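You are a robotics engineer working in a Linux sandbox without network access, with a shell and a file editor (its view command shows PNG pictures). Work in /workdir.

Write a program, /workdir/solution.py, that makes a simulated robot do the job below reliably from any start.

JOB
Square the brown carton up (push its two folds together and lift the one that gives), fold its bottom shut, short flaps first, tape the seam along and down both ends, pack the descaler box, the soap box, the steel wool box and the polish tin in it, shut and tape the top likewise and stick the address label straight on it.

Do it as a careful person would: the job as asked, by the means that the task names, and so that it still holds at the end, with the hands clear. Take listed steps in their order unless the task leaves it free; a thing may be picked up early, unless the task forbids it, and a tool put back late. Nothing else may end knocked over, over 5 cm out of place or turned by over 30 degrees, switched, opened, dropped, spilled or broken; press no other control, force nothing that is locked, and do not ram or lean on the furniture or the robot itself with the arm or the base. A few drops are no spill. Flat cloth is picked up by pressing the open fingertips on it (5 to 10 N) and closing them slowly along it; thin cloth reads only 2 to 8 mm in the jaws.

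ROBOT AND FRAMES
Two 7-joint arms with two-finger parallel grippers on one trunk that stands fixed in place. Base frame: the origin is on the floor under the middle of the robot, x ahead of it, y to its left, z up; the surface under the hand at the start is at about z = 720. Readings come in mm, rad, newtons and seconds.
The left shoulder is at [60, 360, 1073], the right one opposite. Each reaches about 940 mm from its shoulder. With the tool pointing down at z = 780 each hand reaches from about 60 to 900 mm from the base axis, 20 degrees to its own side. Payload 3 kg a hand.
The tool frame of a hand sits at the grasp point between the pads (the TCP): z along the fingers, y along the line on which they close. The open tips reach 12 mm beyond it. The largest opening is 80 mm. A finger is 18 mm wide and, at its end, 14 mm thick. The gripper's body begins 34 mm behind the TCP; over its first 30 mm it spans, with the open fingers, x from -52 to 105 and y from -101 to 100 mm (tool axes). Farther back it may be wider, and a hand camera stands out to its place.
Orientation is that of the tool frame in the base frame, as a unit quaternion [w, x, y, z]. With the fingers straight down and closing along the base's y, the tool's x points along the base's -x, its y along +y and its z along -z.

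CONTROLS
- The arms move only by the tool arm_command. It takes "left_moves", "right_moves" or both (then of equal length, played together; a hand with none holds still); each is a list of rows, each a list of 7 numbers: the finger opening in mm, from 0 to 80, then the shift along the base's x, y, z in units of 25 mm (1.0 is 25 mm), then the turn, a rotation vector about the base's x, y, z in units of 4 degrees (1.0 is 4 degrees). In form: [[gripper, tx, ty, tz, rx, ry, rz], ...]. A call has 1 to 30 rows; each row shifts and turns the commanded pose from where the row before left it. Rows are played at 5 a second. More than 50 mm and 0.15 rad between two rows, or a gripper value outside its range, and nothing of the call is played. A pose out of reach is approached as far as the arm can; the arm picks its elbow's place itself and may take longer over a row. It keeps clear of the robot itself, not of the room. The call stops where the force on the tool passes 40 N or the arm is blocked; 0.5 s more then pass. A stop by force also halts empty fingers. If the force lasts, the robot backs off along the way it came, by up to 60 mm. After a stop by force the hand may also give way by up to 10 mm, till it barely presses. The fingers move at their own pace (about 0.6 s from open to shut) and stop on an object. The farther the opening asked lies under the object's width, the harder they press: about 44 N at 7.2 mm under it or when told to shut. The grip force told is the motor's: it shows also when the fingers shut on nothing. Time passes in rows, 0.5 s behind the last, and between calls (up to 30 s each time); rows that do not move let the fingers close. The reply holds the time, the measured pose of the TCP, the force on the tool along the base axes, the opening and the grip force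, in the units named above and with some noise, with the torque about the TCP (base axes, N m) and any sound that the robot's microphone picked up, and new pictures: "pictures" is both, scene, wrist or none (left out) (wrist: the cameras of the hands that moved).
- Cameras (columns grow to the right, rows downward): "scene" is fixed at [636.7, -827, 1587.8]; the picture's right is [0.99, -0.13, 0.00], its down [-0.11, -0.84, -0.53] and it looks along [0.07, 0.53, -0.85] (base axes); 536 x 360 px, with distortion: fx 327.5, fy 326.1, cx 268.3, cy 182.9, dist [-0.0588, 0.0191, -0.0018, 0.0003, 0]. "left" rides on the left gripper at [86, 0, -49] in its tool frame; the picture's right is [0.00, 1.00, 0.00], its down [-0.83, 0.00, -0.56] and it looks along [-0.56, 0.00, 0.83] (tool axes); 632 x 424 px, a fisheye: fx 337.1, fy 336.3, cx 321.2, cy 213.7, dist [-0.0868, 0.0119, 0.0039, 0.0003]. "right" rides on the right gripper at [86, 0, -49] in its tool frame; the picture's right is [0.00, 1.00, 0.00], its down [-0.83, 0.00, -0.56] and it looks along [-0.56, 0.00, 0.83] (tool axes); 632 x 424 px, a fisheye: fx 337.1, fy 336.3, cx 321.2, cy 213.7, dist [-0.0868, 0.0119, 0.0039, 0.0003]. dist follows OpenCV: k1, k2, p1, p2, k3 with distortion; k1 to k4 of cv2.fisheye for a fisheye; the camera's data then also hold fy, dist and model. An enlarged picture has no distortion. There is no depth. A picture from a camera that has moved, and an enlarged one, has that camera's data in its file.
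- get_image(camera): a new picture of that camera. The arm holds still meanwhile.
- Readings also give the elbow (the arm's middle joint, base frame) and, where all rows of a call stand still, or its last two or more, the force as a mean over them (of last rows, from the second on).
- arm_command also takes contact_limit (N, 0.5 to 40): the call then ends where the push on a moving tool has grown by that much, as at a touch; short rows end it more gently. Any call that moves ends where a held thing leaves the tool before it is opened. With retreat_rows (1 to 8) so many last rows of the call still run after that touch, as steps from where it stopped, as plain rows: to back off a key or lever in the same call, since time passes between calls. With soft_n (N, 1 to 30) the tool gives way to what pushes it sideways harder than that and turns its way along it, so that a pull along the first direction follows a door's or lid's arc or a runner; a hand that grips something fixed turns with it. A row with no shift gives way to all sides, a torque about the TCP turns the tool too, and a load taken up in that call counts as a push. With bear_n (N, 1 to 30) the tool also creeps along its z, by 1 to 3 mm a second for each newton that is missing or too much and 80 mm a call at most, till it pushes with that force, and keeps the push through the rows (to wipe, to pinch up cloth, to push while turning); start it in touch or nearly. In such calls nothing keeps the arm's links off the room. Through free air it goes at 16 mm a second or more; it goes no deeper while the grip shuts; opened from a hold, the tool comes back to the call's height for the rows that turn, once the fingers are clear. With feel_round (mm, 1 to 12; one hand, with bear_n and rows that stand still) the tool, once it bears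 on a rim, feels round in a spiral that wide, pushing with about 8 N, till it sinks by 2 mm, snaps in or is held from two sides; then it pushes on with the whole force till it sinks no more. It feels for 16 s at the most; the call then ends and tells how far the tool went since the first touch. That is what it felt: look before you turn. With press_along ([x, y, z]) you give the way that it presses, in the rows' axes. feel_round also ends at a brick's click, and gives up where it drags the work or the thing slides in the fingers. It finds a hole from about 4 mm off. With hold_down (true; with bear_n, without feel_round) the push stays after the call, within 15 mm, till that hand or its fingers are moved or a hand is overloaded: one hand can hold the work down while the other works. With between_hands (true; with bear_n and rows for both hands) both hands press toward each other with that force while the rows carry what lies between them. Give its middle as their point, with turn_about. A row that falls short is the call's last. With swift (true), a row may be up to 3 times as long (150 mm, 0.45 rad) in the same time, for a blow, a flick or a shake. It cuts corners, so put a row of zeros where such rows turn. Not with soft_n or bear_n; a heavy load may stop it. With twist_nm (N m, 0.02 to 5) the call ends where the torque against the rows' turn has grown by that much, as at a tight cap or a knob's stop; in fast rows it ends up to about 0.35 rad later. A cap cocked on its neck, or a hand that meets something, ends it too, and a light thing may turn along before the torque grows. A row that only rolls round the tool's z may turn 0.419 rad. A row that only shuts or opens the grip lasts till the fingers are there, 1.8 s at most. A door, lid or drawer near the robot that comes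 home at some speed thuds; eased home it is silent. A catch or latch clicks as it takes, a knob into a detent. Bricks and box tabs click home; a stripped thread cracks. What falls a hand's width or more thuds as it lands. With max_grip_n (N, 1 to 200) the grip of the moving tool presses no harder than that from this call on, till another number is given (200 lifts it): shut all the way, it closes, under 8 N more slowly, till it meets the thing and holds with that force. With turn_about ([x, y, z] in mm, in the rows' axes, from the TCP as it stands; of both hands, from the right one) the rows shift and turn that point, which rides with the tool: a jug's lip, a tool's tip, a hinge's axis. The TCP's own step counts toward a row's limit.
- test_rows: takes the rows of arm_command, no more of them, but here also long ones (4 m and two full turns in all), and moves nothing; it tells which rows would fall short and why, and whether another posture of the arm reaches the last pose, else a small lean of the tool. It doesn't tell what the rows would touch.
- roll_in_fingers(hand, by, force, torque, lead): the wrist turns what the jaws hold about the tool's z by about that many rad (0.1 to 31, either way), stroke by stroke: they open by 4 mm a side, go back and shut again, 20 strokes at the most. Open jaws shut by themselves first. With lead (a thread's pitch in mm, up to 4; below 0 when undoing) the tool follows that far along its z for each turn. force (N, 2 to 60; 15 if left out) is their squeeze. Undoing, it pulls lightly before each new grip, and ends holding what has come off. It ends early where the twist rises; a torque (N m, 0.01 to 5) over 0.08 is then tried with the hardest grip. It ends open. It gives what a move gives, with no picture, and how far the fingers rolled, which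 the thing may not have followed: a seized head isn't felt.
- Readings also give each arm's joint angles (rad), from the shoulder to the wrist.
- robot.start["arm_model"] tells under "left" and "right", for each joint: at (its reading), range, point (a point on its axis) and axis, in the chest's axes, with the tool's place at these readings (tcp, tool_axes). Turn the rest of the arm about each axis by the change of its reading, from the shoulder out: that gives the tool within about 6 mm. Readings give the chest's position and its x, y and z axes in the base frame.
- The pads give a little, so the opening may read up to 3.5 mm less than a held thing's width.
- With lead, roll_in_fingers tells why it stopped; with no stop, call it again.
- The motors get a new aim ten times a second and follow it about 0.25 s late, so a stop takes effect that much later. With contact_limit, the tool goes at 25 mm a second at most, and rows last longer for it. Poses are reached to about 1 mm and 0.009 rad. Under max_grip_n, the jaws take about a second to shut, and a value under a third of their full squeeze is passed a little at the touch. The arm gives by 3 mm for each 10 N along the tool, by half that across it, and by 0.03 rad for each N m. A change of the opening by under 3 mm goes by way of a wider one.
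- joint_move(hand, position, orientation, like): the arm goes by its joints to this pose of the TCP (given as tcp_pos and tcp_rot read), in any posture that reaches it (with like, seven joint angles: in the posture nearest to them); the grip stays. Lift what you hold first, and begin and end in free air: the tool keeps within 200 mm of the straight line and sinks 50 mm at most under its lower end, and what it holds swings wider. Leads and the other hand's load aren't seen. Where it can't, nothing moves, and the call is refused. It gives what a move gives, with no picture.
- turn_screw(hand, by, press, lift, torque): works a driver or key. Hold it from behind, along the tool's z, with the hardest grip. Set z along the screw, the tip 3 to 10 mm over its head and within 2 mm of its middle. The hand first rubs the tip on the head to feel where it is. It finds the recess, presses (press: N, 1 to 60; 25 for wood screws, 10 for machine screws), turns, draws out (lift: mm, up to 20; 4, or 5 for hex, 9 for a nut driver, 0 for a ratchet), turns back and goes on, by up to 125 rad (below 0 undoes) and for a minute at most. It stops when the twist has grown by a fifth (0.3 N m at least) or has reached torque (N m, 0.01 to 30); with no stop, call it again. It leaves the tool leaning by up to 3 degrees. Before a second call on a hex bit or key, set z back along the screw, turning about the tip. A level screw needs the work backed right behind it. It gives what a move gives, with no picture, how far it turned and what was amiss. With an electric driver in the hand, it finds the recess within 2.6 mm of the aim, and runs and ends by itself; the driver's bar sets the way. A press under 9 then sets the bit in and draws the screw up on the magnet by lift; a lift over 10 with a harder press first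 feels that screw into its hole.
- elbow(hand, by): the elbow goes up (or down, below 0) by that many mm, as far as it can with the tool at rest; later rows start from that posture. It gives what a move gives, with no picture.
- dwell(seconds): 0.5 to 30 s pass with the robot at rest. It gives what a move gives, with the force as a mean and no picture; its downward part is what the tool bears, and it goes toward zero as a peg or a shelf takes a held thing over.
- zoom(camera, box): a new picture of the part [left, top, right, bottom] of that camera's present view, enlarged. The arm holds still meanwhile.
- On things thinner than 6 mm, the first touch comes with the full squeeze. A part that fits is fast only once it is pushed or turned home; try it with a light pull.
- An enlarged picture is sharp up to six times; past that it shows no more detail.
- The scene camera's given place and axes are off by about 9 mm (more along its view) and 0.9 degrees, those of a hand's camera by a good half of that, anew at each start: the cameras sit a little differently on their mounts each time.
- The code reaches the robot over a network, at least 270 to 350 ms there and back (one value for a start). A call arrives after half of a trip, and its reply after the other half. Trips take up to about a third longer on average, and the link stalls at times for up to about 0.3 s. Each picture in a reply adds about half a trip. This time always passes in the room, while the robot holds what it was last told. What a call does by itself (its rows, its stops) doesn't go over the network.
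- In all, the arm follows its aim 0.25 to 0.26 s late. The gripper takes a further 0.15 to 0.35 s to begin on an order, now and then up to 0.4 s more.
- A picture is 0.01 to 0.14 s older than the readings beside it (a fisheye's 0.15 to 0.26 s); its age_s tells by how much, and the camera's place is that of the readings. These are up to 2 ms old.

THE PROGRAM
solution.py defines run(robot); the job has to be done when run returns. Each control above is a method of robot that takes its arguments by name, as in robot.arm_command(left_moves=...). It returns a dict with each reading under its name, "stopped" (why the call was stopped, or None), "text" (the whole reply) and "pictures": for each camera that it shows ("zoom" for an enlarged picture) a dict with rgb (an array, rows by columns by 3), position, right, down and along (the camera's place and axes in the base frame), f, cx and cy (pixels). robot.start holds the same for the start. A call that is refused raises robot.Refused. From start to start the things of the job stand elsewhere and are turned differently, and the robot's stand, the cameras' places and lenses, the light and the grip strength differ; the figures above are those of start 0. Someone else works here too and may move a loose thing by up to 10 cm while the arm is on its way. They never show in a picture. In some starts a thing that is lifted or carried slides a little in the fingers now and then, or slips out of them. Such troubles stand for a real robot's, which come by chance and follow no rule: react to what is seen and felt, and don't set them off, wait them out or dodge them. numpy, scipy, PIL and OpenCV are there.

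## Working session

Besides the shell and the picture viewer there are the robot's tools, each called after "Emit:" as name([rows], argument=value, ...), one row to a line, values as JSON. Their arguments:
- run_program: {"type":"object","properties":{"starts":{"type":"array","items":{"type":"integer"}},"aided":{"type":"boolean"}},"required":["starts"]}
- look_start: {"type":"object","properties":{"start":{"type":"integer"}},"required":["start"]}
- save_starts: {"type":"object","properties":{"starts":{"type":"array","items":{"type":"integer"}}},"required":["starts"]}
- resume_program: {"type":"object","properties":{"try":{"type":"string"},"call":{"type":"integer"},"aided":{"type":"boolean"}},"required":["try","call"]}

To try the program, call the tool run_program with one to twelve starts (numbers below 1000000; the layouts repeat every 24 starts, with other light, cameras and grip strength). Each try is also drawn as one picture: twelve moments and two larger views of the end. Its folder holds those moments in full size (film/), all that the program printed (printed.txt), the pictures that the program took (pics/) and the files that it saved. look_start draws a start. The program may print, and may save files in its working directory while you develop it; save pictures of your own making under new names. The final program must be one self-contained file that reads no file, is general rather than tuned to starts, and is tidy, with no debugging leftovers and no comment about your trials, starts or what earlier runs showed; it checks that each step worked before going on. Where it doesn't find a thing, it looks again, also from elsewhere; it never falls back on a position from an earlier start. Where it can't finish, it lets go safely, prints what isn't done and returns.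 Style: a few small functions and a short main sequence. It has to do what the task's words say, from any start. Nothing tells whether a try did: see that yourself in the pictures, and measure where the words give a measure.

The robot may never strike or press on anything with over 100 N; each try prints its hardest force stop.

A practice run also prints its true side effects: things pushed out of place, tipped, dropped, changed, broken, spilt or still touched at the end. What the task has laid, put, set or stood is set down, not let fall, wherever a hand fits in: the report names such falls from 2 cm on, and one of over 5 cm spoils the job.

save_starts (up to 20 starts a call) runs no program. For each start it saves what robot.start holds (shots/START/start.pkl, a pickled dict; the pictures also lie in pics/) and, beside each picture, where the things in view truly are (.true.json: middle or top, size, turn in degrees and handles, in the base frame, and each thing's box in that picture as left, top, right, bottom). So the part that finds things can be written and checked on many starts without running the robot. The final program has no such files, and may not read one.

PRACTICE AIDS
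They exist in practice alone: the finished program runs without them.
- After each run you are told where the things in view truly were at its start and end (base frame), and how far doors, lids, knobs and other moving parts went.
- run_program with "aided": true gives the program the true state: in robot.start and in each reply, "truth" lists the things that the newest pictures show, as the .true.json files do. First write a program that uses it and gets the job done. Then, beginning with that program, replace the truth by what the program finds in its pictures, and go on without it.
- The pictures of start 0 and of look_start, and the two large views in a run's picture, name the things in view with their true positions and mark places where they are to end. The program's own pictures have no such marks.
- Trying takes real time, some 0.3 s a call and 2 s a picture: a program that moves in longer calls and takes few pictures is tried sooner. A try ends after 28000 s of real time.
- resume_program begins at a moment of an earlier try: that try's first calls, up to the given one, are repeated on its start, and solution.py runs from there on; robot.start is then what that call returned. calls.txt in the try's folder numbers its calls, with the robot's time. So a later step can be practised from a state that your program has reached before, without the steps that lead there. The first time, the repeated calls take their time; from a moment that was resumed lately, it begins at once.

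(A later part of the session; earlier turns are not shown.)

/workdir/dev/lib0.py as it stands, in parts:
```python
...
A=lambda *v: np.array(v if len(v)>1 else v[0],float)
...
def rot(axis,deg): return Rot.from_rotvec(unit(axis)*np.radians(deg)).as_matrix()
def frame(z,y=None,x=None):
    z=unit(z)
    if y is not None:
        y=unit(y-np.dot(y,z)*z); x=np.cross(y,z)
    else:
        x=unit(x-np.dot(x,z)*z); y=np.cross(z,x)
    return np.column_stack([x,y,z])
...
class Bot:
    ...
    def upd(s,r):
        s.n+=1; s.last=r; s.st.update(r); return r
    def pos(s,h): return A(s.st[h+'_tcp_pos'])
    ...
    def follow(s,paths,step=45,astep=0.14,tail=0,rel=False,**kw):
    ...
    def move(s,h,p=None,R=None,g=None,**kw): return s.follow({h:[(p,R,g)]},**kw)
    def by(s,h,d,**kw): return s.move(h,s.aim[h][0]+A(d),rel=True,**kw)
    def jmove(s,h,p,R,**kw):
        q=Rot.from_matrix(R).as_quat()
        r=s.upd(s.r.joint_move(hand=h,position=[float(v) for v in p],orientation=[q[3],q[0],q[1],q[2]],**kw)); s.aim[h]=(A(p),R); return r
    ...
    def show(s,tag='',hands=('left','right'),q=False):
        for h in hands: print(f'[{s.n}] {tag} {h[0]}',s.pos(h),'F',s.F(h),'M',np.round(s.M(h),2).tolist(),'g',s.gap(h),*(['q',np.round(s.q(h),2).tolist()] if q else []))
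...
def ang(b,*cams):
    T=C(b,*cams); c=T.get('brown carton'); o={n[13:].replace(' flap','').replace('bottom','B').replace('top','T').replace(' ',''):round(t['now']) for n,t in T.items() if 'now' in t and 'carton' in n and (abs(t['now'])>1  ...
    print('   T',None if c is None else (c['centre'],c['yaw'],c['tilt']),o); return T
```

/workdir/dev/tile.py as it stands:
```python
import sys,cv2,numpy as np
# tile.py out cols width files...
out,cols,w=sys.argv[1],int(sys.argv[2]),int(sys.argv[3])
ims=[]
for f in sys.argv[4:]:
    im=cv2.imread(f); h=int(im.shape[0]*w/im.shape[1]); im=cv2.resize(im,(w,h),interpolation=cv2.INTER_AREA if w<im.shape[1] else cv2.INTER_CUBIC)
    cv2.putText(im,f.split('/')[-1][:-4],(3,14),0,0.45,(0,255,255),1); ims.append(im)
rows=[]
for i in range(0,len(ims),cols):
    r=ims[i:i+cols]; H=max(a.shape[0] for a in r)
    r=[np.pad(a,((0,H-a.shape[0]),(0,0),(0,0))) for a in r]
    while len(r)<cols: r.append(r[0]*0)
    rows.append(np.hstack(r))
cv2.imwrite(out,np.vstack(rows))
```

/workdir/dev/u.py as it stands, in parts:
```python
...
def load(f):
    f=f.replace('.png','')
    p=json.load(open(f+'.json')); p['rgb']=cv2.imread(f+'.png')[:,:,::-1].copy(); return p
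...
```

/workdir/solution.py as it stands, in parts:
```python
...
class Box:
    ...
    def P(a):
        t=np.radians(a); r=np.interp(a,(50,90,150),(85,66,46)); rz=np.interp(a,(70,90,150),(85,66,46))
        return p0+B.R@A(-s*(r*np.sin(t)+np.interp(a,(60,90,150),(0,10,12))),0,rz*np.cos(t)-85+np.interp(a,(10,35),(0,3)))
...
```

```bash
cd /workdir; ls runs/019_start21/pics runs/020_start21/pics runs/021_start21/pics runs/002_start1/pics runs/004_start0/pics runs/005_start0/pics runs/006_start0/pics | grep -v json | tr '\n' ' '; echo; cat runs/021_start21/solution.py | sed -n '/^L,Rr/,$p' | tail -40; cat runs/021_start21/printed.txt | head -60; python3 -c "
import json
for f in ['shots/21/pics/000_right.true.json','shots/0/pics/000_right.true.json','shots/0/pics/000_scene.true.json']:
    for t in json.load(open(f))['things']:
        if 'tape' in t['name'] or 'goal' in t['name']: print(t)
"
```

```text
runs/002_start1/pics: 000_left.png 000_right.png 000_scene.png  runs/004_start0/pics: 000_left.png 000_right.png 000_scene.png 001_zoom.png 002_zoom.png 003_zoom.png 004_zoom.png 005_zoom.png 006_zoom.png  runs/005_start0/pics: 000_left.png 000_right.png 000_scene.png 002_zoom.png 003_right.png 006_right.png 007_zoom.png 011_zoom.png 015_zoom.png 019_zoom.png 025_zoom.png  runs/006_start0/pics: 000_left.png 000_right.png 000_scene.png 002_right.png 003_zoom.png 004_zoom.png 005_zoom.png 009_right.png 019_zoom.png  runs/019_start21/pics: 000_left.png 000_right.png 000_scene.png 001_right.png 015_zoom.png 016_scene.png 018_zoom.png 021_zoom.png 024_zoom.png 028_zoom.png 030_scene.png  runs/020_start21/pics: 019_zoom.png 025_zoom.png 030_zoom.png 035_zoom.png 040_zoom.png 045_zoom.png 049_zoom.png 054_zoom.png 055_scene.png  runs/021_start21/pics: 020_zoom.png 024_zoom.png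 029_zoom.png 033_zoom.png 038_zoom.png 042_zoom.png 048_zoom.png 051_zoom.png 058_scene.png 061_scene.png 
psi 25 [ 538.  -380.4  880.1] [ 0.5 -0.4 -5.1] [-0.02, 0.34, -0.01] 22.1 0
  STOP 2 stopped in row 1 (right hand): the force on the tool changed by as much as was asked; the commanded pose now l
touch [ 538.5 -379.4  853.3] [-0.3 -0.4 -2.3] [-0.02, 0.07, 0.04] 22.1 0
bear [ 538.4 -379.2  851. ] [-0.9  0.3  2.7] [-0.07, -0.72, 0.0] 22.1 0
pull [ 498.  -379.3  850.8] [-0.5 -0.5  2.7] [-0.05, -0.72, -0.03] 22.1 0
lift [ 500.  -378.9  875.2] [ 0.5  0.  -4.5] [-0.01, 0.32, -0.01] 22.1 0
psi 45 [ 545.7 -379.9  924.2] [-0.4 -0.3 -4.5] [-0.02, 0.29, 0.02] 22.1 0
  STOP 9 stopped in row 1 (right hand): the force on the tool changed by as much as was asked; the commanded pose now l
touch [ 546.8 -379.4  905.1] [-0.9  0.5 -3.5] [-0.03, 0.16, 0.02] 22.1 0
bear [ 547.1 -379.3  901.9] [-1.2 -0.2  7.5] [0.0, -0.8, -0.05] 22.1 0
pull [ 586.7 -379.4  901.8] [-1.  -0.6  4.8] [0.02, -0.8, -0.05] 22.1 0
lift [ 585.5 -380.2  925.4] [ 0.2  0.2 -3.4] [-0.03, 0.27, -0.04] 22.1 0
psi 112 [ 765.1 -380.3  930.5] [ 0.1  0.4 -3.7] [0.0, -0.08, -0.01] 22.1 0
  STOP 16 stopped in row 1 (right hand): the force on the tool changed by as much as was asked; the commanded pose now l
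touch [ 765.2 -380.4  912.4] [ 0.  -1.  -3.6] [0.02, -0.02, 0.0] 22.1 0
bear [ 766.5 -380.3  906.3] [ 1.7 -0.7  9.5] [0.06, 1.18, 0.01] 22.1 0
pull [ 725.8 -380.6  903.7] [0.1 0.8 8.6] [0.03, 1.25, -0.01] 22.3 0
lift [ 725.6 -380.7  923.7] [ 0.3 -0.4 -4.4] [-0.01, -0.04, 0.04] 21.8 0
psi 128 [ 783.3 -380.2  896.6] [ 0.6 -0.5 -4.3] [-0.04, -0.1, 0.0] 21.8 0
  STOP 23 stopped in row 1 (right hand): the force on the tool changed by as much as was asked; the commanded pose now l
touch [ 784.5 -379.9  874.9] [ 0.9  0.3 -1.1] [-0.03, 0.16, -0.02] 21.8 0
bear [ 785.3 -379.6  871.7] [-1.6  0.5  5.8] [-0.16, 0.91, -0.03] 21.8 0
pull [ 745.  -379.5  871.8] [-0.1 -0.4  6. ] [-0.07, 0.7, -0.09] 21.8 0
lift [ 744.2 -380.8  894.1] [ 0.1  0.4 -4.2] [-0.04, -0.13, -0.03] 21.8 0
edge [ 387.6 -380.4  872.7] [-0.1 -0.1 -5.5] [-0.02, 0.23, 0.01] 21.9 0
  STOP 32 stopped in row 1 (right hand): the force on the tool changed by as much as was asked; the commanded pose now l
touch [ 418.8 -380.4  874. ] [-1.1  0.3 -3.3] [0.03, 0.41, 0.01] 21.9 0
bear [ 422.6 -380.1  873.8] [-6.6  0.9 -3.9] [-0.04, 1.27, -0.04] 22.0 0
  STOP 35 stopped in row 4 (right hand): the force on the tool passed its limit at 50 N (the readings are from after the
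away [ 410.7 -380.7  865.1] [-5.   1.   4.2] [-0.12, 0.14, 0.09] 21.9 0
[{'name': 'blue tape gun', 'centre': [457.0, -378.0, 836.0], 'size': [307.0, 125.0, 58.0], 'yaw': 0.0, 'tilt': 90, 'foot_top_z': [678.0, 994.0], 'handles': [[384.0, -378.0, 897.0]]}]
```

```bash
cd /workdir; python3 dev/tile.py view/a.png 3 600 runs/006_start0/pics/002_right.png runs/006_start0/pics/003_zoom.png runs/006_start0/pics/004_zoom.png runs/006_start0/pics/005_zoom.png runs/006_start0/pics/009_right.png runs/006_start0/pics/019_zoom.png; python3 dev/tile.py view/b.png 3 600 runs/005_start0/pics/002_zoom.png runs/005_start0/pics/007_zoom.png runs/005_start0/pics/011_zoom.png runs/005_start0/pics/015_zoom.png runs/005_start0/pics/019_zoom.png runs/005_start0/pics/025_zoom.png
```

```text
(no output)
```

View /workdir/view/a.png

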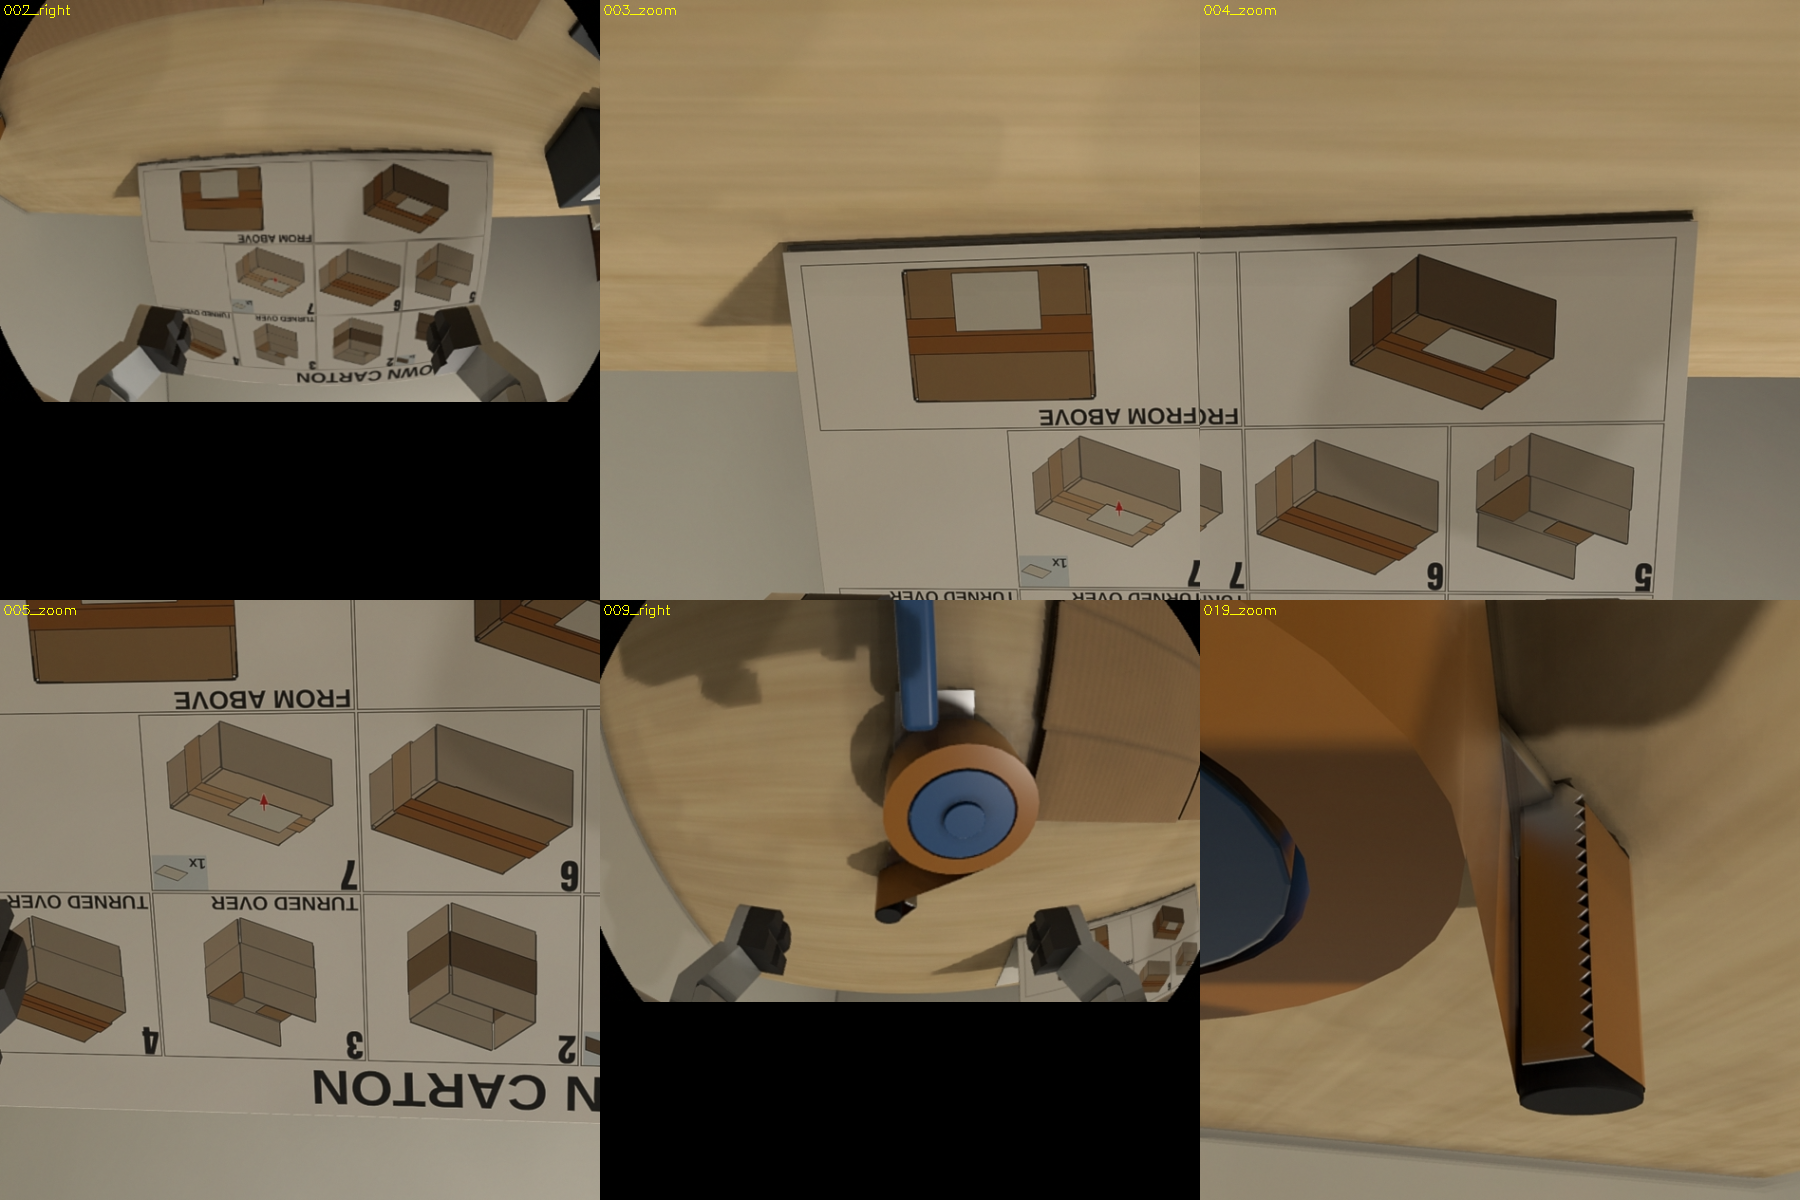

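View /workdir/view/b.png

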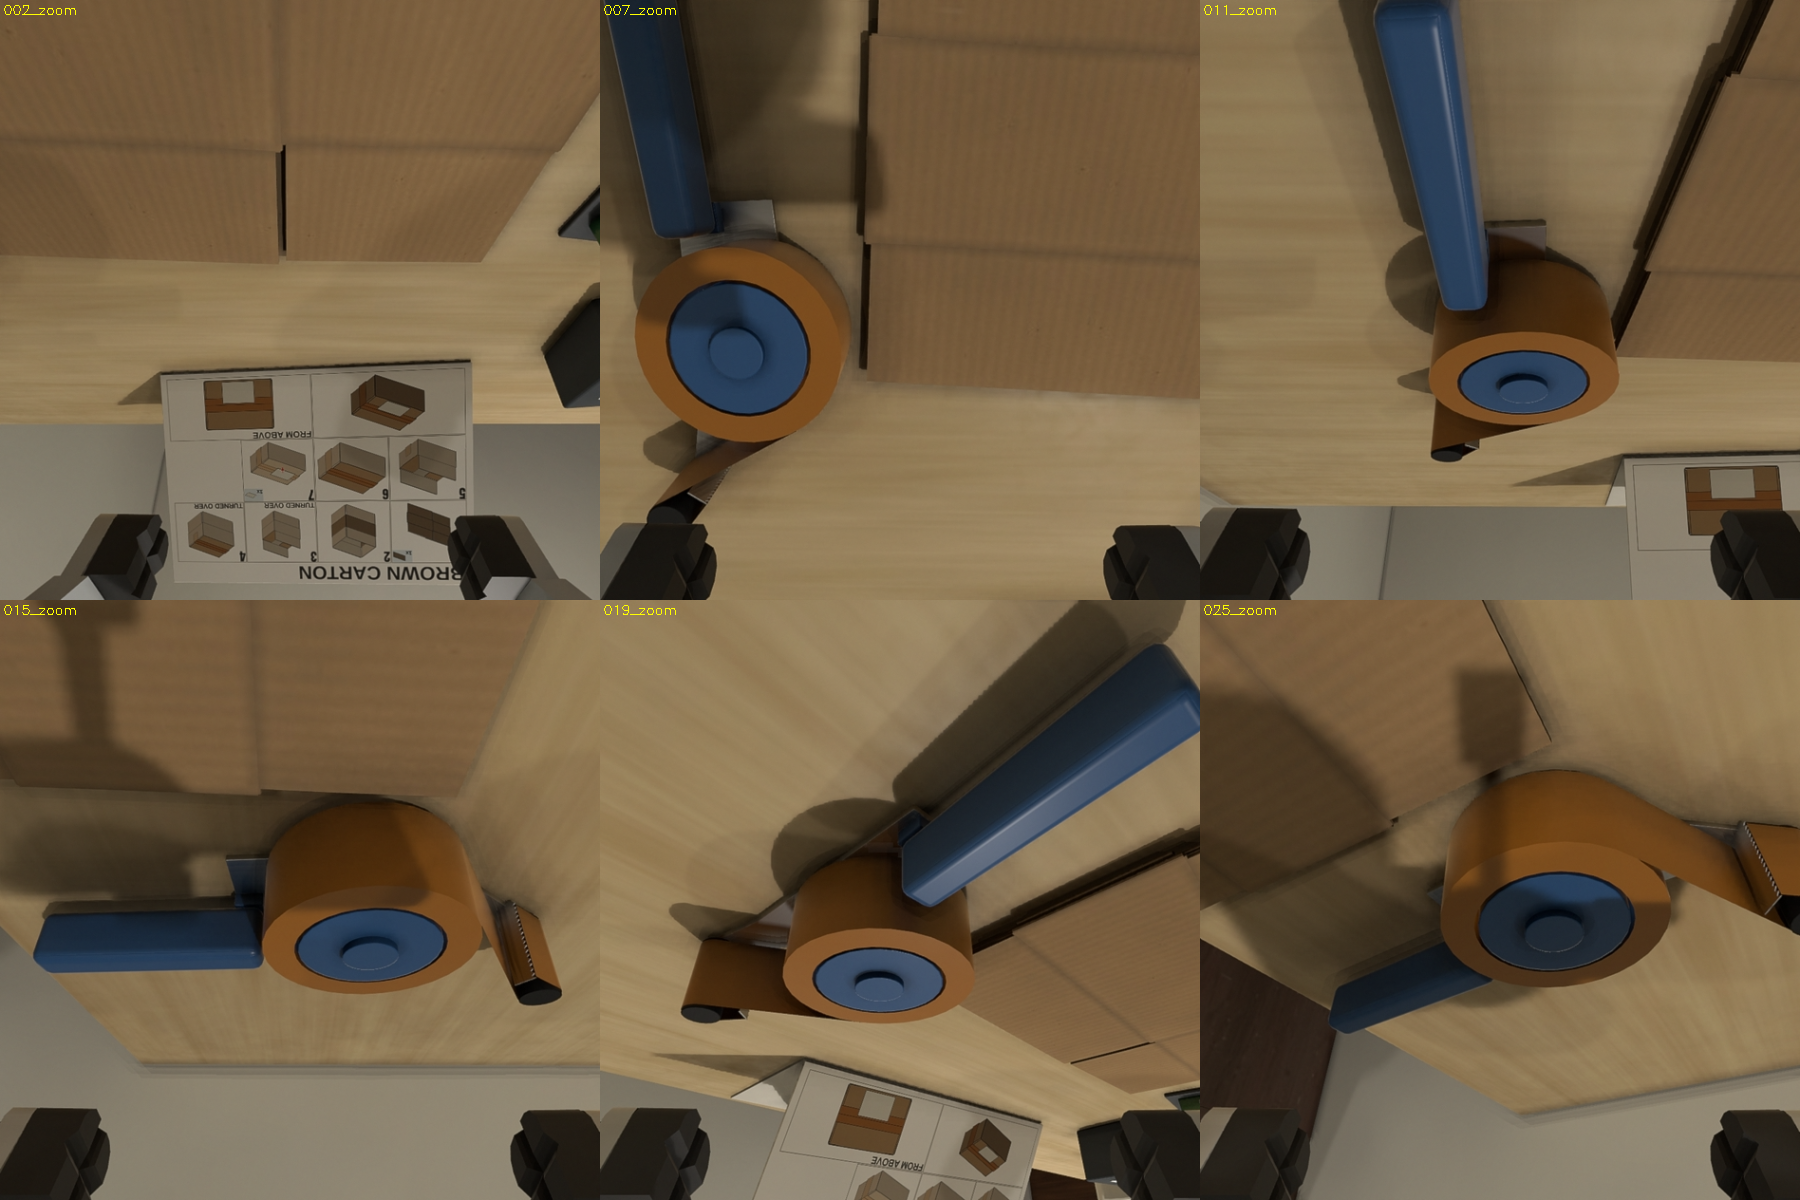

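```bash
cd /workdir
cat > dev/cl.py <<'E'
class Box:
    def __init__(s,c,yaw,H): s.c=A(c[0],c[1],H); s.R=rot(Z,yaw)
    def __call__(s,*p): return s.c+s.R@A(*p)
def boxpose(b,H):
    T=ang(b); t=T['brown carton inside']; return Box(t['top'],t['yaw'],H)
def arc(r,a): a=np.radians(a); return A(r*np.sin(a),r*np.cos(a))
def short1(b,B,s,top=112):
    h=Rr; R=B.R@frame(-Z,x=-Y); P=lambda u,w:B(s*(121.5-u),26.5,w+12)
    b.move(h,P(0,97),R,0); b.by(h,(0,0,-25),contact_limit=4); dz=b.pos(h)[2]-P(0,85)[2]; print('dz',dz)
    def Q(a):
        u,w=arc(85,a) if a<=90 else arc(71,a)+A(14,0)
        return P(u,w+np.interp(a,(0,10,35,90),(dz-3.5,dz-3.5,0,1.75)))
    b.follow({h:[(Q(a),R,0) for a in np.linspace(0,top,top//5)]},tail=2); b.show('p1',[h]); ang(b)
    b.follow({h:[(Q(a),R,0) for a in np.linspace(top,50,8)[1:]]+[(Q(50)+Z*25,R,0)]},rel=True)
def short2(b,B,s,gf=30):
    h=Rr; R=B.R@frame(-Z,x=-Y); P=lambda u,w,g=80:(B(s*(121.5-u+g/2),26.5,w+12),R,g)
    def Q(a):
        u,w=arc(76,a)-A(14,0) if a<=90 else arc(62,a)
        return P(u,w+1.75)
    b.move(h,*P(45,75),tail=2)
    b.follow({h:[Q(a) for a in np.linspace(50,133,12)]},tail=1); b.show('p2',[h]); ang(b)
    b.follow({h:[P(45,-40.5,52)]},tail=2,rel=True); b.follow({h:[P(gf-1.75,-40.5,gf)]},tail=5,step=4,rel=True); b.show('sq',[h]); ang(b)
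    b.follow({h:[P(45,-40.5,52)]},step=4,rel=True,tail=1)
    b.follow({h:[Q(a) for a in np.linspace(133,80,6)]+[P(60,100)]},rel=True)
def side(B,h,x,a,r,tilt,out=0):
    s=1 if h==L else -1; t=np.radians(tilt); z=A(0,-s*np.sin(t),-np.cos(t)); up=A(0,-s*np.cos(t),np.sin(t)); a=np.radians(a)
    e=A(0,-s*np.sin(a),np.cos(a)); n=A(0,s*np.cos(a),np.sin(a))
    k=1 if a+t<np.pi/2 else -1
    return B(A(x,s*86.5,3.5)+(r-9+9*k)*e+(1.75+out)*n-12*z-9*k*up),B.R@frame(z,x=s*up),0
def longs(b,B,xl=-15,xr=15):
    both=lambda a,o=0:{L:side(B,L,xl,a,78,50,o),Rr:side(B,Rr,xr,a,72,45,o)}
    go=lambda S,**k:b.follow({h:[s[h] for s in S] for h in(L,Rr)},**k)
    p,R,_=side(B,Rr,xr,0,72,45,50); b.move(Rr,p+Z*70,R,0); b.move(Rr,p)
    p,R,_=side(B,L,xl,0,78,50,60); b.jmove(L,p+Z*30,R,like=[0.48,0.75,0.32,1.46,1.08,0.57,1.4]); b.show('j',q=1)
    go([both(0,15)]); go([both(a) for a in range(0,46,5)],rel=True,tail=2); b.show('45'); ang(b)
    go([both(a) for a in range(50,91,5)],rel=True,tail=2); b.show('90',q=1); ang(b)
E
cat > dev/e1.py <<'E'
def run(robot):
    b=Bot(robot); h=Rr; b.grip[L]=0; b.grip[h]=0
    z=b.R(h)[:,2]; b.move(h,g=30,tail=2); b.by(h,-60*z)
    b.move(h,(630,-300,1090),frame(-Z,x=-Y),0)
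    for s in (1,-1):
        B=boxpose(b,903); short1(b,B,s); B=boxpose(b,903); short2(b,B,s)
    B=boxpose(b,903); longs(b,B)
E
cat dev/lib0.py dev/cl.py dev/e1.py > solution.py
```

```text
(no output)
```

Emit:
resume_program(try="runs/024_start21", call=69, aided=true)

```text
start 21: the program ran to its end; ended at 213 s after 42 calls; force stops 2, the hardest at 49 N; side effects: parcel back bottom is still touched; parcel front bottom is still touched; picture: runs/030_start21/film.png
truly, at the start (base frame, mm): brown carton middle [710.0, -250.0, 722.0], turned -90.0 degrees; descaler box middle [735.0, 70.0, 751.0], turned 0.0 degrees; brown carton inside top [665.0, -250.0, 808.0], turned -90.0 degrees; soap box middle [625.0, 70.0, 742.0], turned 0.0 degrees; steel wool box middle [735.0, -22.0, 747.0], turned 0.0 degrees; polish tin middle [625.0, -22.0, 741.0], turned -90.0 degrees; address label middle [884.0, 25.0, 795.0], turned -90.0 degrees; brown carton back bottom flap middle [616.0, -420.0, 732.0], turned to 0.0 degrees (shut 90.0, open 0.0); brown carton back wall middle [710.0, -420.0, 732.0], turned to 178.0 degrees (shut 90.0, open 0.0); grey board middle [680.0, 25.0, 723.0], turned -90.0 degrees; brown carton front bottom flap middle [616.0, -250.0, 722.0], turned to 0.0 degrees (shut 90.0, open 0.0); brown carton left bottom flap middle [620.0, -215.0, 729.0], turned to 0.0 degrees (shut 90.0, open 0.0); brown carton left wall middle [710.0, -215.0, 729.0], turned to 2.0 degrees (shut 90.0, open 0.0); brown carton back top flap middle [804.0, -420.0, 732.0], turned to 0.0 degrees (shut 90.0, open 0.0); orange t-shirt middle [678.0, 315.0, 751.0]; brown carton front top flap middle [804.0, -250.0, 722.0], turned to 0.0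 degrees (shut 90.0, open 0.0)
truly, at the end (base frame, mm): brown carton middle [623.0, -414.0, 856.0], turned 1.0 degrees; descaler box middle [735.0, 70.0, 751.0], turned 0.0 degrees; brown carton inside top [622.0, -328.0, 901.0], turned 1.0 degrees; soap box middle [625.0, 70.0, 742.0], turned 0.0 degrees; steel wool box middle [735.0, -22.0, 747.0], turned 0.0 degrees; polish tin middle [625.0, -22.0, 741.0], turned -90.0 degrees; address label middle [884.0, 25.0, 795.0], turned -90.0 degrees; brown carton front bottom flap middle [623.0, -401.0, 948.0], turned to 18.3 degrees (shut 90.0, open 0.0); brown carton back bottom flap middle [620.0, -257.0, 947.0], turned to 21.6 degrees (shut 90.0, open 0.0); brown carton left bottom flap middle [542.0, -329.0, 908.0], turned to 84.0 degrees (shut 90.0, open 0.0); brown carton right bottom flap middle [700.0, -327.0, 909.0], turned to 82.8 degrees (shut 90.0, open 0.0); brown carton back wall middle [620.0, -241.0, 856.0], turned to 89.9 degrees (shut 90.0, open 0.0); brown carton left wall middle [500.0, -329.0, 856.0], turned to 90.1 degrees (shut 90.0, open 0.0); brown carton front top flap middle [623.0, -413.0, 763.0], turned to 1.9 degrees (shut 90.0, open 0.0); brown carton back top flap middle [620.0, -241.0, 763.0], turned to 0.1 degrees (shut 90.0, open 0.0); brown carton left top flap middle [499.0, -329.0, 767.0], turned to -0.0 degrees (shut 90.0, open 0.0)
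truly, parts that move: brown carton back bottom flap turns from 90 (shut) to 0 (open) degrees: 0 at the start, -1.2 to 21.7 on the way, 21.6 at the end; brown carton back wall turns from 90 (shut) to 0 (open) degrees: 178 at the start, 89.8 to 178 on the way, 89.9 at the end; brown carton front bottom flap turns from 90 (shut) to 0 (open) degrees: 0 at the start, -0.1 to 18.3 on the way, 18.3 at the end; brown carton left bottom flap turns from 90 (shut) to 0 (open) degrees: 0 at the start, 0 to 148.4 on the way, 84 at the end; brown carton left wall turns from 90 (shut) to 0 (open) degrees: 2 at the start, 2 to 90.2 on the way, 90.1 at the end; brown carton back top flap turns from 90 (shut) to 0 (open) degrees: 0 at the start, 0 to 1.1 on the way, 0.1 at the end; brown carton front top flap turns from 90 (shut) to 0 (open) degrees: 0 at the start, 0 to 1.9 on the way, 1.9 at the end; brown carton right bottom flap turns from 90 (shut) to 0 (open) degrees: 1 at the start, 0.8 to 147.5 on the way, 82.8 at the end
ed pose is now the measured one
[15] sq r [ 739. -296.  877.] F [ 0.1 -0.5  0.6] M [-0.04, 0.0, 0.03] g 28.1
   T ([629.0, -412.0, 856.0], -1.0, 90) {'rightB': 142, 'rightwall': 89, 'backwall': 91, 'backB': -1, 'frontB': 1, 'leftwall': 89}
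   T ([633.0, -412.0, 856.0], -1.0, 90) {'rightB': 82, 'backB': -1, 'frontB': 1, 'rightwall': 89, 'backwall': 91, 'leftwall': 89}
  STOP 21 touch
dz 1.3999999999999773
[22] p1 r [ 591.1 -298.1  892.3] F [0.7 0.1 2.2] M [0.04, 0.02, 0.0] g 0.0
   T ([625.0, -410.0, 856.0], -1.0, 90) {'leftB': 110, 'backwall': 92, 'leftwall': 88, 'backB': -1, 'rightB': 81, 'backT': 1, 'rightwall': 88}
   T ([624.0, -409.0, 856.0], -1.0, 90) {'leftB': 59, 'backB': -1, 'leftwall': 88, 'rightB': 81, 'backwall': 92, 'rightwall': 88}
[27] p2 r [ 509.9 -296.4  876.1] F [ 0.9 -0.5  3.1] M [0.05, -0.13, -0.04] g 80.2
   T ([620.0, -411.0, 856.0], 0.0, 90) {'leftwall': 88, 'leftB': 131, 'backwall': 92, 'backB': -1, 'frontT': 1, 'rightB': 81}
[30] sq r [ 516.3 -294.9  875.7] F [-1.8 -0.1  2.5] M [-0.06, -0.02, -0.04] g 28.0
   T ([621.0, -409.0, 856.0], 1.0, 90) {'leftB': 143, 'leftwall': 88, 'backwall': 92, 'backB': -1, 'rightB': 81}
   T ([618.0, -408.0, 856.0], 2.0, 90) {'leftB': 84, 'backB': -1, 'leftwall': 88, 'backwall': 92, 'rightB': 81, 'rightwall': 88}
[37] j l [ 593.9 -159.6 1015.5] F [ 0.  -0.9 -0.1] M [-0.01, -0.02, 0.01] g 0.1 q [0.51, 0.48, 0.23, 1.73, 1.08, 0.58, 1.45]
[37] j r [ 634.8 -476.8  979.6] F [-0.3  0.1  0.2] M [0.0, 0.03, 0.02] g 0.0 q [-0.51, 0.41, 0.12, 1.8, 0.66, 1.37, -2.28]
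  STOP 39 stopped in row 9 (left hand): the force on the tool passed its limit at 49 N (the readings are from after the 
[39] 45 l [ 599.7 -248.9  981.1] F [0.4 4.  0.4] M [-0.02, -0.01, 0.05] g 13.6
[39] 45 r [ 633.6 -408.   978.1] F [ 1.9 -3.8  0.4] M [0.01, 0.03, 0.0] g 0.0
   T ([620.0, -412.0, 856.0], 1.0, 90) {'frontB': 16, 'backB': 21, 'leftB': 84, 'rightB': 82, 'backwall': 90, 'leftwall': 90, 'rightwall': 90, 'frontT': 1}
  STOP 41 stopped in row 2 (left hand): the force on the tool passed its limit at 42 N (the readings are from after the 
[41] 90 l [ 603.5 -252.9  980.8] F [-1.5  5.5  2. ] M [-0.03, 0.03, -0.1] g 0.1 q [0.64, 0.75, 0.22, 1.41, 0.99, 0.53, 1.59]
[41] 90 r [ 636.4 -408.7  977.5] F [ 1.9 -3.7  2.8] M [-0.01, 0.0, -0.02] g 0.0 q [-0.44, 0.33, 0.17, 1.93, 0.73, 1.23, -2.24]
   T ([623.0, -414.0, 856.0], 1.0, 90) {'frontB': 18, 'backB': 22, 'leftB': 84, 'rightB': 83, 'backwall': 90, 'leftwall': 90, 'rightwall': 90, 'frontT': 2}
```

```bash
cd /workdir; head -22 runs/030_start21/printed.txt; cat runs/030_start21/calls.txt | tail -45 | cut -c1-150
```

```text
   T ([623.0, -408.0, 856.0], 0.0, 90) {'frontB': 1, 'backwall': 94, 'rightwall': 86, 'leftwall': 86}
  STOP 6 touch
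dz 1.2000000000000455
[7] p1 r [ 666.5 -294.5  887.5] F [ 0.1 -0.4  2.2] M [-0.04, -0.03, 0.0] g 0.0
   T ([627.0, -409.0, 856.0], -1.0, 90) {'rightB': 111, 'backwall': 92, 'backB': -1, 'rightwall': 88, 'frontB': 1, 'leftwall': 88}
   T ([627.0, -409.0, 856.0], -1.0, 90) {'rightB': 60, 'backB': -1, 'frontB': 1, 'backwall': 92, 'rightwall': 88, 'leftwall': 88}
[12] p2 r [ 746.8 -295.5  878. ] F [ 0.  -0.8  3. ] M [-0.03, 0.12, 0.0] g 79.7
   T ([630.0, -408.0, 856.0], -2.0, 90) {'rightB': 126, 'rightwall': 87, 'backwall': 93, 'backB': -1, 'frontB': 1, 'leftwall': 87}
  STOP 15 stopped in row 5 (right hand): the held thing left the tool; the commanded pose is now the measured one
[15] sq r [ 739. -296.  877.] F [ 0.1 -0.5  0.6] M [-0.04, 0.0, 0.03] g 28.1
   T ([629.0, -412.0, 856.0], -1.0, 90) {'rightB': 142, 'rightwall': 89, 'backwall': 91, 'backB': -1, 'frontB': 1, 'leftwall': 89}
   T ([633.0, -412.0, 856.0], -1.0, 90) {'rightB': 82, 'backB': -1, 'frontB': 1, 'rightwall': 89, 'backwall': 91, 'leftwall': 89}
  STOP 21 touch
dz 1.3999999999999773
[22] p1 r [ 591.1 -298.1  892.3] F [0.7 0.1 2.2] M [0.04, 0.02, 0.0] g 0.0
   T ([625.0, -410.0, 856.0], -1.0, 90) {'leftB': 110, 'backwall': 92, 'leftwall': 88, 'backB': -1, 'rightB': 81, 'backT': 1, 'rightwall': 88}
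   T ([624.0, -409.0, 856.0], -1.0, 90) {'leftB': 59, 'backB': -1, 'leftwall': 88, 'rightB': 81, 'backwall': 92, 'rightwall': 88}
[27] p2 r [ 509.9 -296.4  876.1] F [ 0.9 -0.5  3.1] M [0.05, -0.13, -0.04] g 80.2
   T ([620.0, -411.0, 856.0], 0.0, 90) {'leftwall': 88, 'leftB': 131, 'backwall': 92, 'backB': -1, 'frontT': 1, 'rightB': 81}
[30] sq r [ 516.3 -294.9  875.7] F [-1.8 -0.1  2.5] M [-0.06, -0.02, -0.04] g 28.0
   T ([621.0, -409.0, 856.0], 1.0, 90) {'leftB': 143, 'leftwall': 88, 'backwall': 92, 'backB': -1, 'rightB': 81}
   T ([618.0, -408.0, 856.0], 2.0, 90) {'leftB': 84, 'backB': -1, 'leftwall': 88, 'backwall': 92, 'rightB': 81, 'rightwall': 88}
67 135.0 s get_image
68 137.3 s arm_command
69 137.3 s get_image
70 139.3 s arm_command
71 140.6 s arm_command
72 143.8 s arm_command
73 144.1 s get_image
74 146.6 s arm_command
75 148.4 s arm_command
76 154.1 s arm_command
77 154.4 s get_image
78 157.8 s arm_command
79 158.1 s get_image
80 159.8 s arm_command
81 163.3 s arm_command
82 163.6 s get_image
83 165.2 s arm_command
84 166.9 s arm_command
85 167.3 s get_image
86 169.2 s arm_command
87 171.6 s arm_command
88 171.9 s get_image
89 174.0 s arm_command
90 175.6 s arm_command
91 181.3 s arm_command
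92 181.6 s get_image
93 184.2 s arm_command
94 184.5 s get_image
95 186.2 s arm_command
96 189.7 s arm_command
97 190.0 s get_image
98 192.4 s arm_command
99 195.3 s arm_command
100 195.6 s get_image
101 197.2 s arm_command
102 199.6 s arm_command
103 199.9 s get_image
104 202.9 s arm_command
105 204.9 s arm_command
106 207.4 s joint_move
107 208.6 s arm_command
108 211.2 s arm_command
109 211.5 s get_image
110 212.8 s arm_command
111 213.2 s get_image
```

View /workdir/runs/030_start21/film.png

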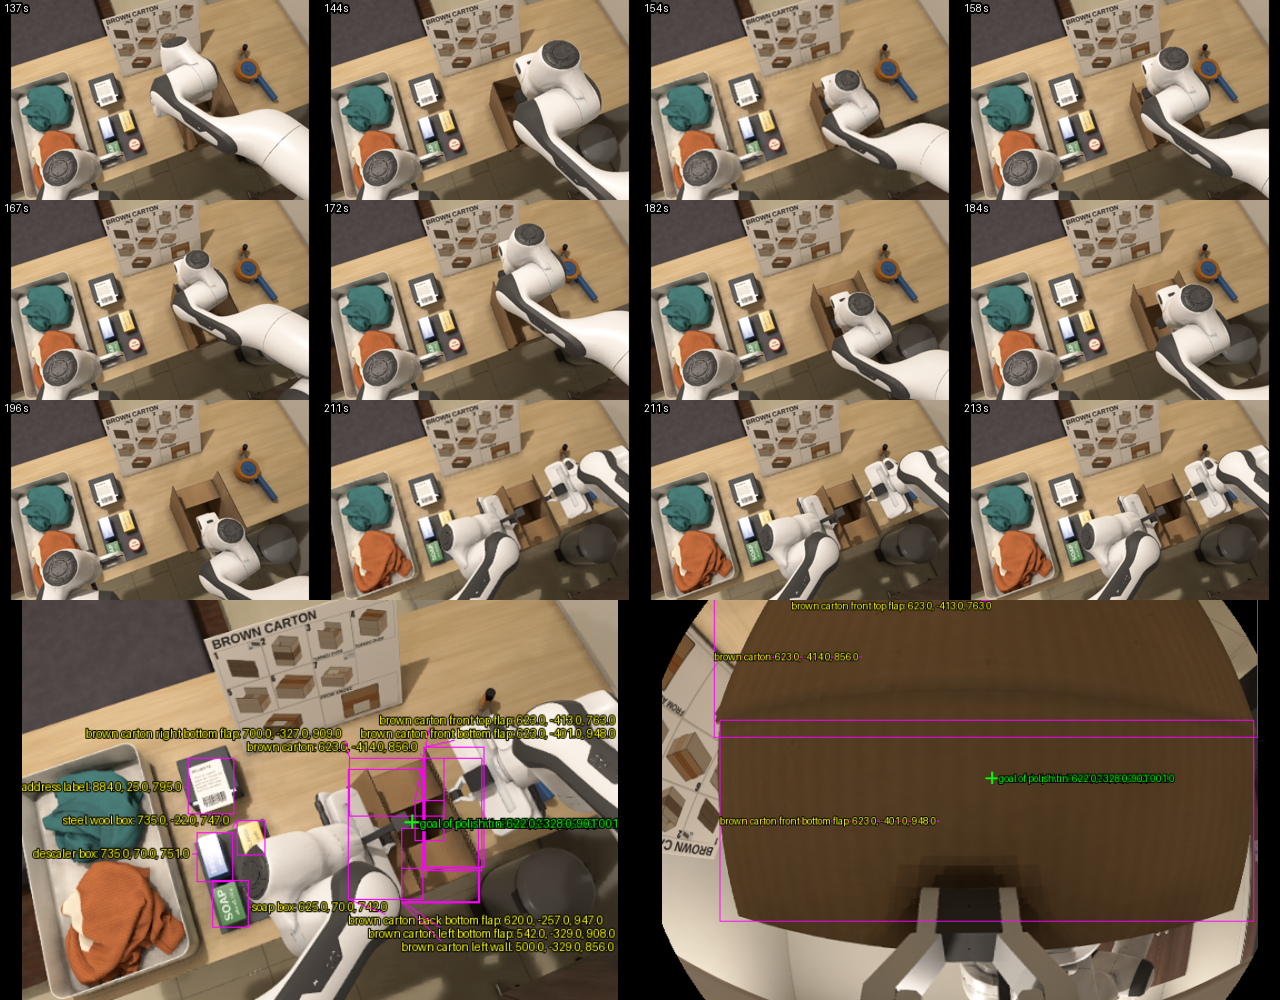

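```bash
cd /workdir; sed -n '/^def ang/,$p' runs/028_start21/solution.py | tail -n +4; cat runs/028_start21/printed.txt; sed -n '/^def ang/,$p' runs/027_start21/solution.py | tail -n +4; cat runs/027_start21/printed.txt; cat runs/026_start21/printed.txt | tail -32
```

```text
def run(robot):
    b=Bot(robot); h=Rr; b.grip[L]=0; b.grip[h]=0
    R=frame(-Z,x=Y)
    def setup(n):
        T=C(b); H=A(T[f'brown carton {n} bottom flap']['pivot']); H[1]-=26.5; return H
    def P(H,s,a,r=62):
        t=np.radians(a); return H+A(-s*(r*np.sin(t)+np.interp(a,(60,95),(-8,13))),0,r*np.cos(t)+12+np.interp(a,(90,150),(2,-2)))
    def go(H,s,a0,a1): b.follow({h:[(P(H,s,a),R,0) for a in np.linspace(a0,a1,int(abs(a1-a0)/5)+2)[1:]]},tail=2)
    def A_(n): return C(b)[f'brown carton {n} bottom flap']['now']
    H=setup('right'); b.move(h,P(H,1,50)+Z*80,R); b.move(h,P(H,1,55),R)
    for n in (1,1,2,4):
        go(H,1,55,120); a=A_('right')
        for i in range(n): b.upd(robot.dwell(seconds=30))
        f=b.F(h); go(H,1,120,55); print('hold',30*n,a,f,'->',A_('right'))
    b.by(h,(0,0,30)); H=setup('left'); b.move(h,P(H,-1,55)+Z*20,R)
    for top in (130,140,150,160):
        go(H,-1,55,top); a=A_('left'); b.upd(robot.dwell(seconds=2)); f=b.F(h); go(H,-1,top,55); print(top,a,f,'->',A_('left'))
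        if np.linalg.norm(f)>15: break
    b.upd(robot.dwell(seconds=30)); ang(b)
hold 30 131.5 [-0.2 -0.1  3.5] -> 80.1
hold 30 135.1 [-0.7 -0.7  3.3] -> 82.0
hold 60 132.3 [-1.5 -0.7  3.9] -> 82.0
hold 120 131.4 [-1.  -0.7  3.2] -> 82.0
130 137.1 [-0.9  0.4  3.3] -> 86.1
140 147.8 [1.1 0.8 8.6] -> 92.2
  SHORT 41 right 8 1 [0.03, 0.17, -0.01, 2.47, -0.0, 0.52, 1.59]
150 145.6 [-1.9  1.8 17. ] -> 93.1
   T ([616.0, -414.0, 856.0], -2.0, 90) {'leftB': 93, 'leftwall': 88, 'backB': -1, 'backwall': 92, 'rightB': 68, 'frontT': 1, 'rightwall': 88}
def run(robot):
    b=Bot(robot); b.grip[L]=0; b.grip[Rr]=0
    c=A(624,-322.5,906); sg={L:1,Rr:-1}
    def pose(h,a,r=62,out=0):
        s=sg[h]; t=np.radians(55); z=A(0,-s*np.sin(t),-np.cos(t)); a=np.radians(a)
        e=A(0,-s*np.sin(a),np.cos(a)); n=A(0,s*np.cos(a),np.sin(a))
        return c+A(0,s*86.5,0)+r*e+(11+out)*n-3*z,frame(z,x=Z),0
    b.move(Rr,(600,-480,1080))
    b.follow({h:[pose(h,0,120,60),pose(h,0,62,10)] for h in sg}); b.show('at',q=1)
    seq=[-5,5,10,14,18,22,26,32,45,70,88]
    for a0,a1 in zip(seq,seq[1:]):
        r=b.follow({h:[pose(h,a) for a in np.linspace(a0,a1,int(abs(a1-a0)/4)+2)[1:]] for h in sg},rel=True,tail=4); print(a1,b.F(L),b.F(Rr)); ang(b)
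        if r['stopped'] or np.linalg.norm(b.F(Rr))>24: break
[2] at l [ 626.3 -213.2  969.9] F [ 0.  0. -1.] M [-0.02, 0.01, 0.01] g 0.1 q [0.48, 0.75, 0.32, 1.46, 1.08, 0.57, 1.4]
[2] at r [ 623.8 -431.1  971.2] F [ 0.7 -0.7 -0.6] M [0.01, 0.03, 0.02] g 0.2 q [-0.31, 0.4, -0.09, 1.89, 0.9, 1.44, 0.77]
5 [ 0.6  5.5 -0.3] [ 0.6 -6.1 -1.1]
   T ([621.0, -412.0, 859.0], -2.0, 90) {'frontB': 6, 'backB': 5, 'backwall': 90, 'rightB': 65, 'leftB': 71, 'rightwall': 90, 'leftwall': 90}
10 [-0.9 14.8  0.3] [ -0.4 -14.4  -0.2]
   T ([621.0, -413.0, 859.0], -3.0, 90) {'frontB': 6, 'backB': 5, 'backwall': 90, 'rightB': 65, 'leftB': 71, 'rightwall': 90, 'leftwall': 90}
14 [ 0.  21.7  0.1] [ -0.1 -22.6  -0.5]
   T ([622.0, -413.0, 858.0], -3.0, 91) {'frontB': 6, 'backB': 5, 'backwall': 90, 'rightB': 66, 'leftB': 71, 'rightwall': 90, 'leftwall': 90}
18 [ 0.1 28.7 -1.1] [ -1.4 -29.5  -0.2]
   T ([621.0, -414.0, 858.0], -5.0, 91) {'frontB': 6, 'backB': 5, 'backwall': 90, 'rightB': 66, 'leftB': 71, 'rightwall': 90, 'leftwall': 90}
[ 751. -322.  903.]
  STOP 6 touch
[6] touch r [ 751.4 -349.3 1001.2] F [0.3 0.  0.4] M [-0.02, -0.01, -0.01] g 0.0
[7] press r [ 751.3 -348.6 1001.1] F [-0.6 -0.7  6.1] M [-0.03, 0.03, 0.0] g 0.0
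[8] 15 r [ 729.7 -347.4  998.1] F [1.3 0.5 8.9] M [-0.05, 0.01, -0.03] g 0.0
   T ([624.0, -408.0, 856.0], 0.0, 90) {'rightB': 16, 'frontB': 1, 'rightwall': 86, 'backwall': 94, 'leftwall': 86}
[10] 35 r [ 702.6 -347.7  986. ] F [0.8 1.2 5.8] M [0.07, 0.0, -0.02] g 0.0
   T ([624.0, -410.0, 856.0], 0.0, 90) {'rightB': 36, 'frontB': 1, 'rightwall': 86, 'backwall': 94, 'leftwall': 86, 'frontT': 2}
[12] 60 r [ 680.9 -347.9  959. ] F [-2.2  1.1  4.1] M [0.02, 0.09, 0.02] g 0.0
   T ([626.0, -411.0, 858.0], -1.0, 90) {'rightB': 61, 'frontB': 1, 'backB': -1, 'rightwall': 87, 'backwall': 93, 'leftwall': 87, 'frontT': 2}
[14] 90 r [ 669.9 -348.   915. ] F [-1.5  0.3  2.1] M [0.03, -0.01, 0.03] g 0.0
   T ([629.0, -411.0, 856.0], -1.0, 90) {'rightB': 92, 'frontB': 1, 'rightwall': 88, 'backB': -2, 'backwall': 92, 'frontT': 1, 'leftwall': 88}
[16] 120 r [ 678.  -348.5  880.5] F [1.4 0.3 4. ] M [-0.05, -0.05, 0.01] g 0.0
   T ([628.0, -411.0, 856.0], -1.0, 90) {'rightB': 121, 'rightwall': 88, 'frontB': 1, 'backwall': 92, 'backB': -2, 'frontT': 1, 'leftwall': 88}
   T ([638.0, -412.0, 856.0], 0.0, 90) {'frontB': 1, 'rightB': 65, 'backB': -2, 'rightwall': 88, 'backwall': 92, 'leftwall': 88, 'frontT': 1}
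   T ([638.0, -412.0, 856.0], 0.0, 90) {'frontB': 1, 'rightB': 65, 'backB': -2, 'rightwall': 88, 'backwall': 92, 'leftwall': 88, 'frontT': 1}
[ 520. -325.  903.]
  STOP 22 touch
[22] touch r [ 518.8 -350.  1001.3] F [ 0.6  0.1 -0.7] M [-0.01, -0.03, 0.0] g 0.0
[23] press r [ 519.9 -350.  1001.1] F [-1.1 -0.2  5. ] M [0.0, 0.0, 0.05] g 0.0
[24] 15 r [ 541.2 -350.4  999. ] F [-1.6 -0.9  5.6] M [0.05, 0.06, 0.01] g 0.0
   T ([640.0, -412.0, 856.0], 0.0, 90) {'leftB': 14, 'frontB': 1, 'leftwall': 88, 'backB': -2, 'rightB': 65, 'backwall': 92, 'frontT': 1, 'rightwall': 88}
[26] 35 r [ 566.8 -350.4  988.7] F [-0.3 -0.7  5.1] M [0.05, 0.03, -0.02] g 0.0
   T ([641.0, -411.0, 856.0], 0.0, 90) {'leftB': 32, 'frontB': 1, 'leftwall': 89, 'backB': -2, 'rightB': 65, 'backwall': 91, 'rightwall': 89}
[28] 60 r [ 589.9 -349.8  959.6] F [ 1.5 -1.1  3.4] M [-0.03, -0.04, 0.03] g 0.0
   T ([635.0, -410.0, 856.0], 0.0, 90) {'leftB': 60, 'frontB': 1, 'backB': -2, 'leftwall': 89, 'rightB': 65, 'backwall': 91, 'rightwall': 89}
[30] 90 r [ 602.3 -350.2  916.9] F [ 0.  -0.3  2.3] M [0.0, 0.0, 0.0] g 0.0
   T ([635.0, -410.0, 856.0], 0.0, 90) {'leftB': 90, 'frontB': 1, 'leftwall': 89, 'rightB': 65, 'backB': -1, 'backwall': 91, 'rightwall': 89}
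[32] 120 r [ 591.6 -350.6  882.8] F [ 0.5 -0.4  3.2] M [0.01, -0.02, -0.04] g 0.0
   T ([632.0, -411.0, 856.0], 0.0, 90) {'leftB': 117, 'leftwall': 89, 'frontB': 1, 'backwall': 91, 'rightB': 82, 'backB': -1, 'rightwall': 89}
   T ([621.0, -409.0, 856.0], -1.0, 90) {'frontB': 1, 'leftB': 71, 'backB': -1, 'rightB': 65, 'leftwall': 88, 'backwall': 92, 'rightwall': 88}
   T ([621.0, -409.0, 856.0], -1.0, 90) {'frontB': 1, 'leftB': 71, 'backB': -1, 'rightB': 65, 'leftwall': 88, 'backwall': 92, 'rightwall': 88}
```

```bash
cd /workdir; python3 - <<'E'
import re
s=open('dev/cl.py').read()
a=s.index("    b.follow({h:[P(45,-40.5,52)]},tail=2"); e=s.index("def side")
s=s[:a]+'''    b.follow({h:[P(45,-40.5,g) for g in (72,64,56,50)]},tail=2,rel=True)
    S=[P(g-1.75,-40.5,g) for g in np.linspace(46,gf,5)]
    if b.follow({h:S},tail=1,rel=True)['stopped']: b.follow({h:S[-1:]},tail=1)
    b.upd(b.r.dwell(seconds=5)); b.show('sq',[h]); ang(b)
    b.follow({h:[P(g-1.75,-40.5,g) for g in np.linspace(gf+5,47,4)]+[P(45,-40.5,g) for g in (58,69,80)]},tail=1)
    b.follow({h:[Q(a) for a in np.linspace(133,80,6)]+[P(60,100)]},rel=True)
'''+s[e:]
s=s.replace("gf=30","gf=22")
s=s.replace("go([both(0,15)]); go([both(a) for a in range(0,46,5)],rel=True,tail=2); b.show('45'); ang(b)","go([both(0,15)]); r=go([both(a) for a in range(0,46,5)],rel=True,tail=2); b.show('45'); ang(b)\n    if r['stopped']: return")
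open('dev/cl.py','w').write(s)
E
cat dev/lib0.py dev/cl.py dev/e1.py > solution.py
```

```text
(no output)
```

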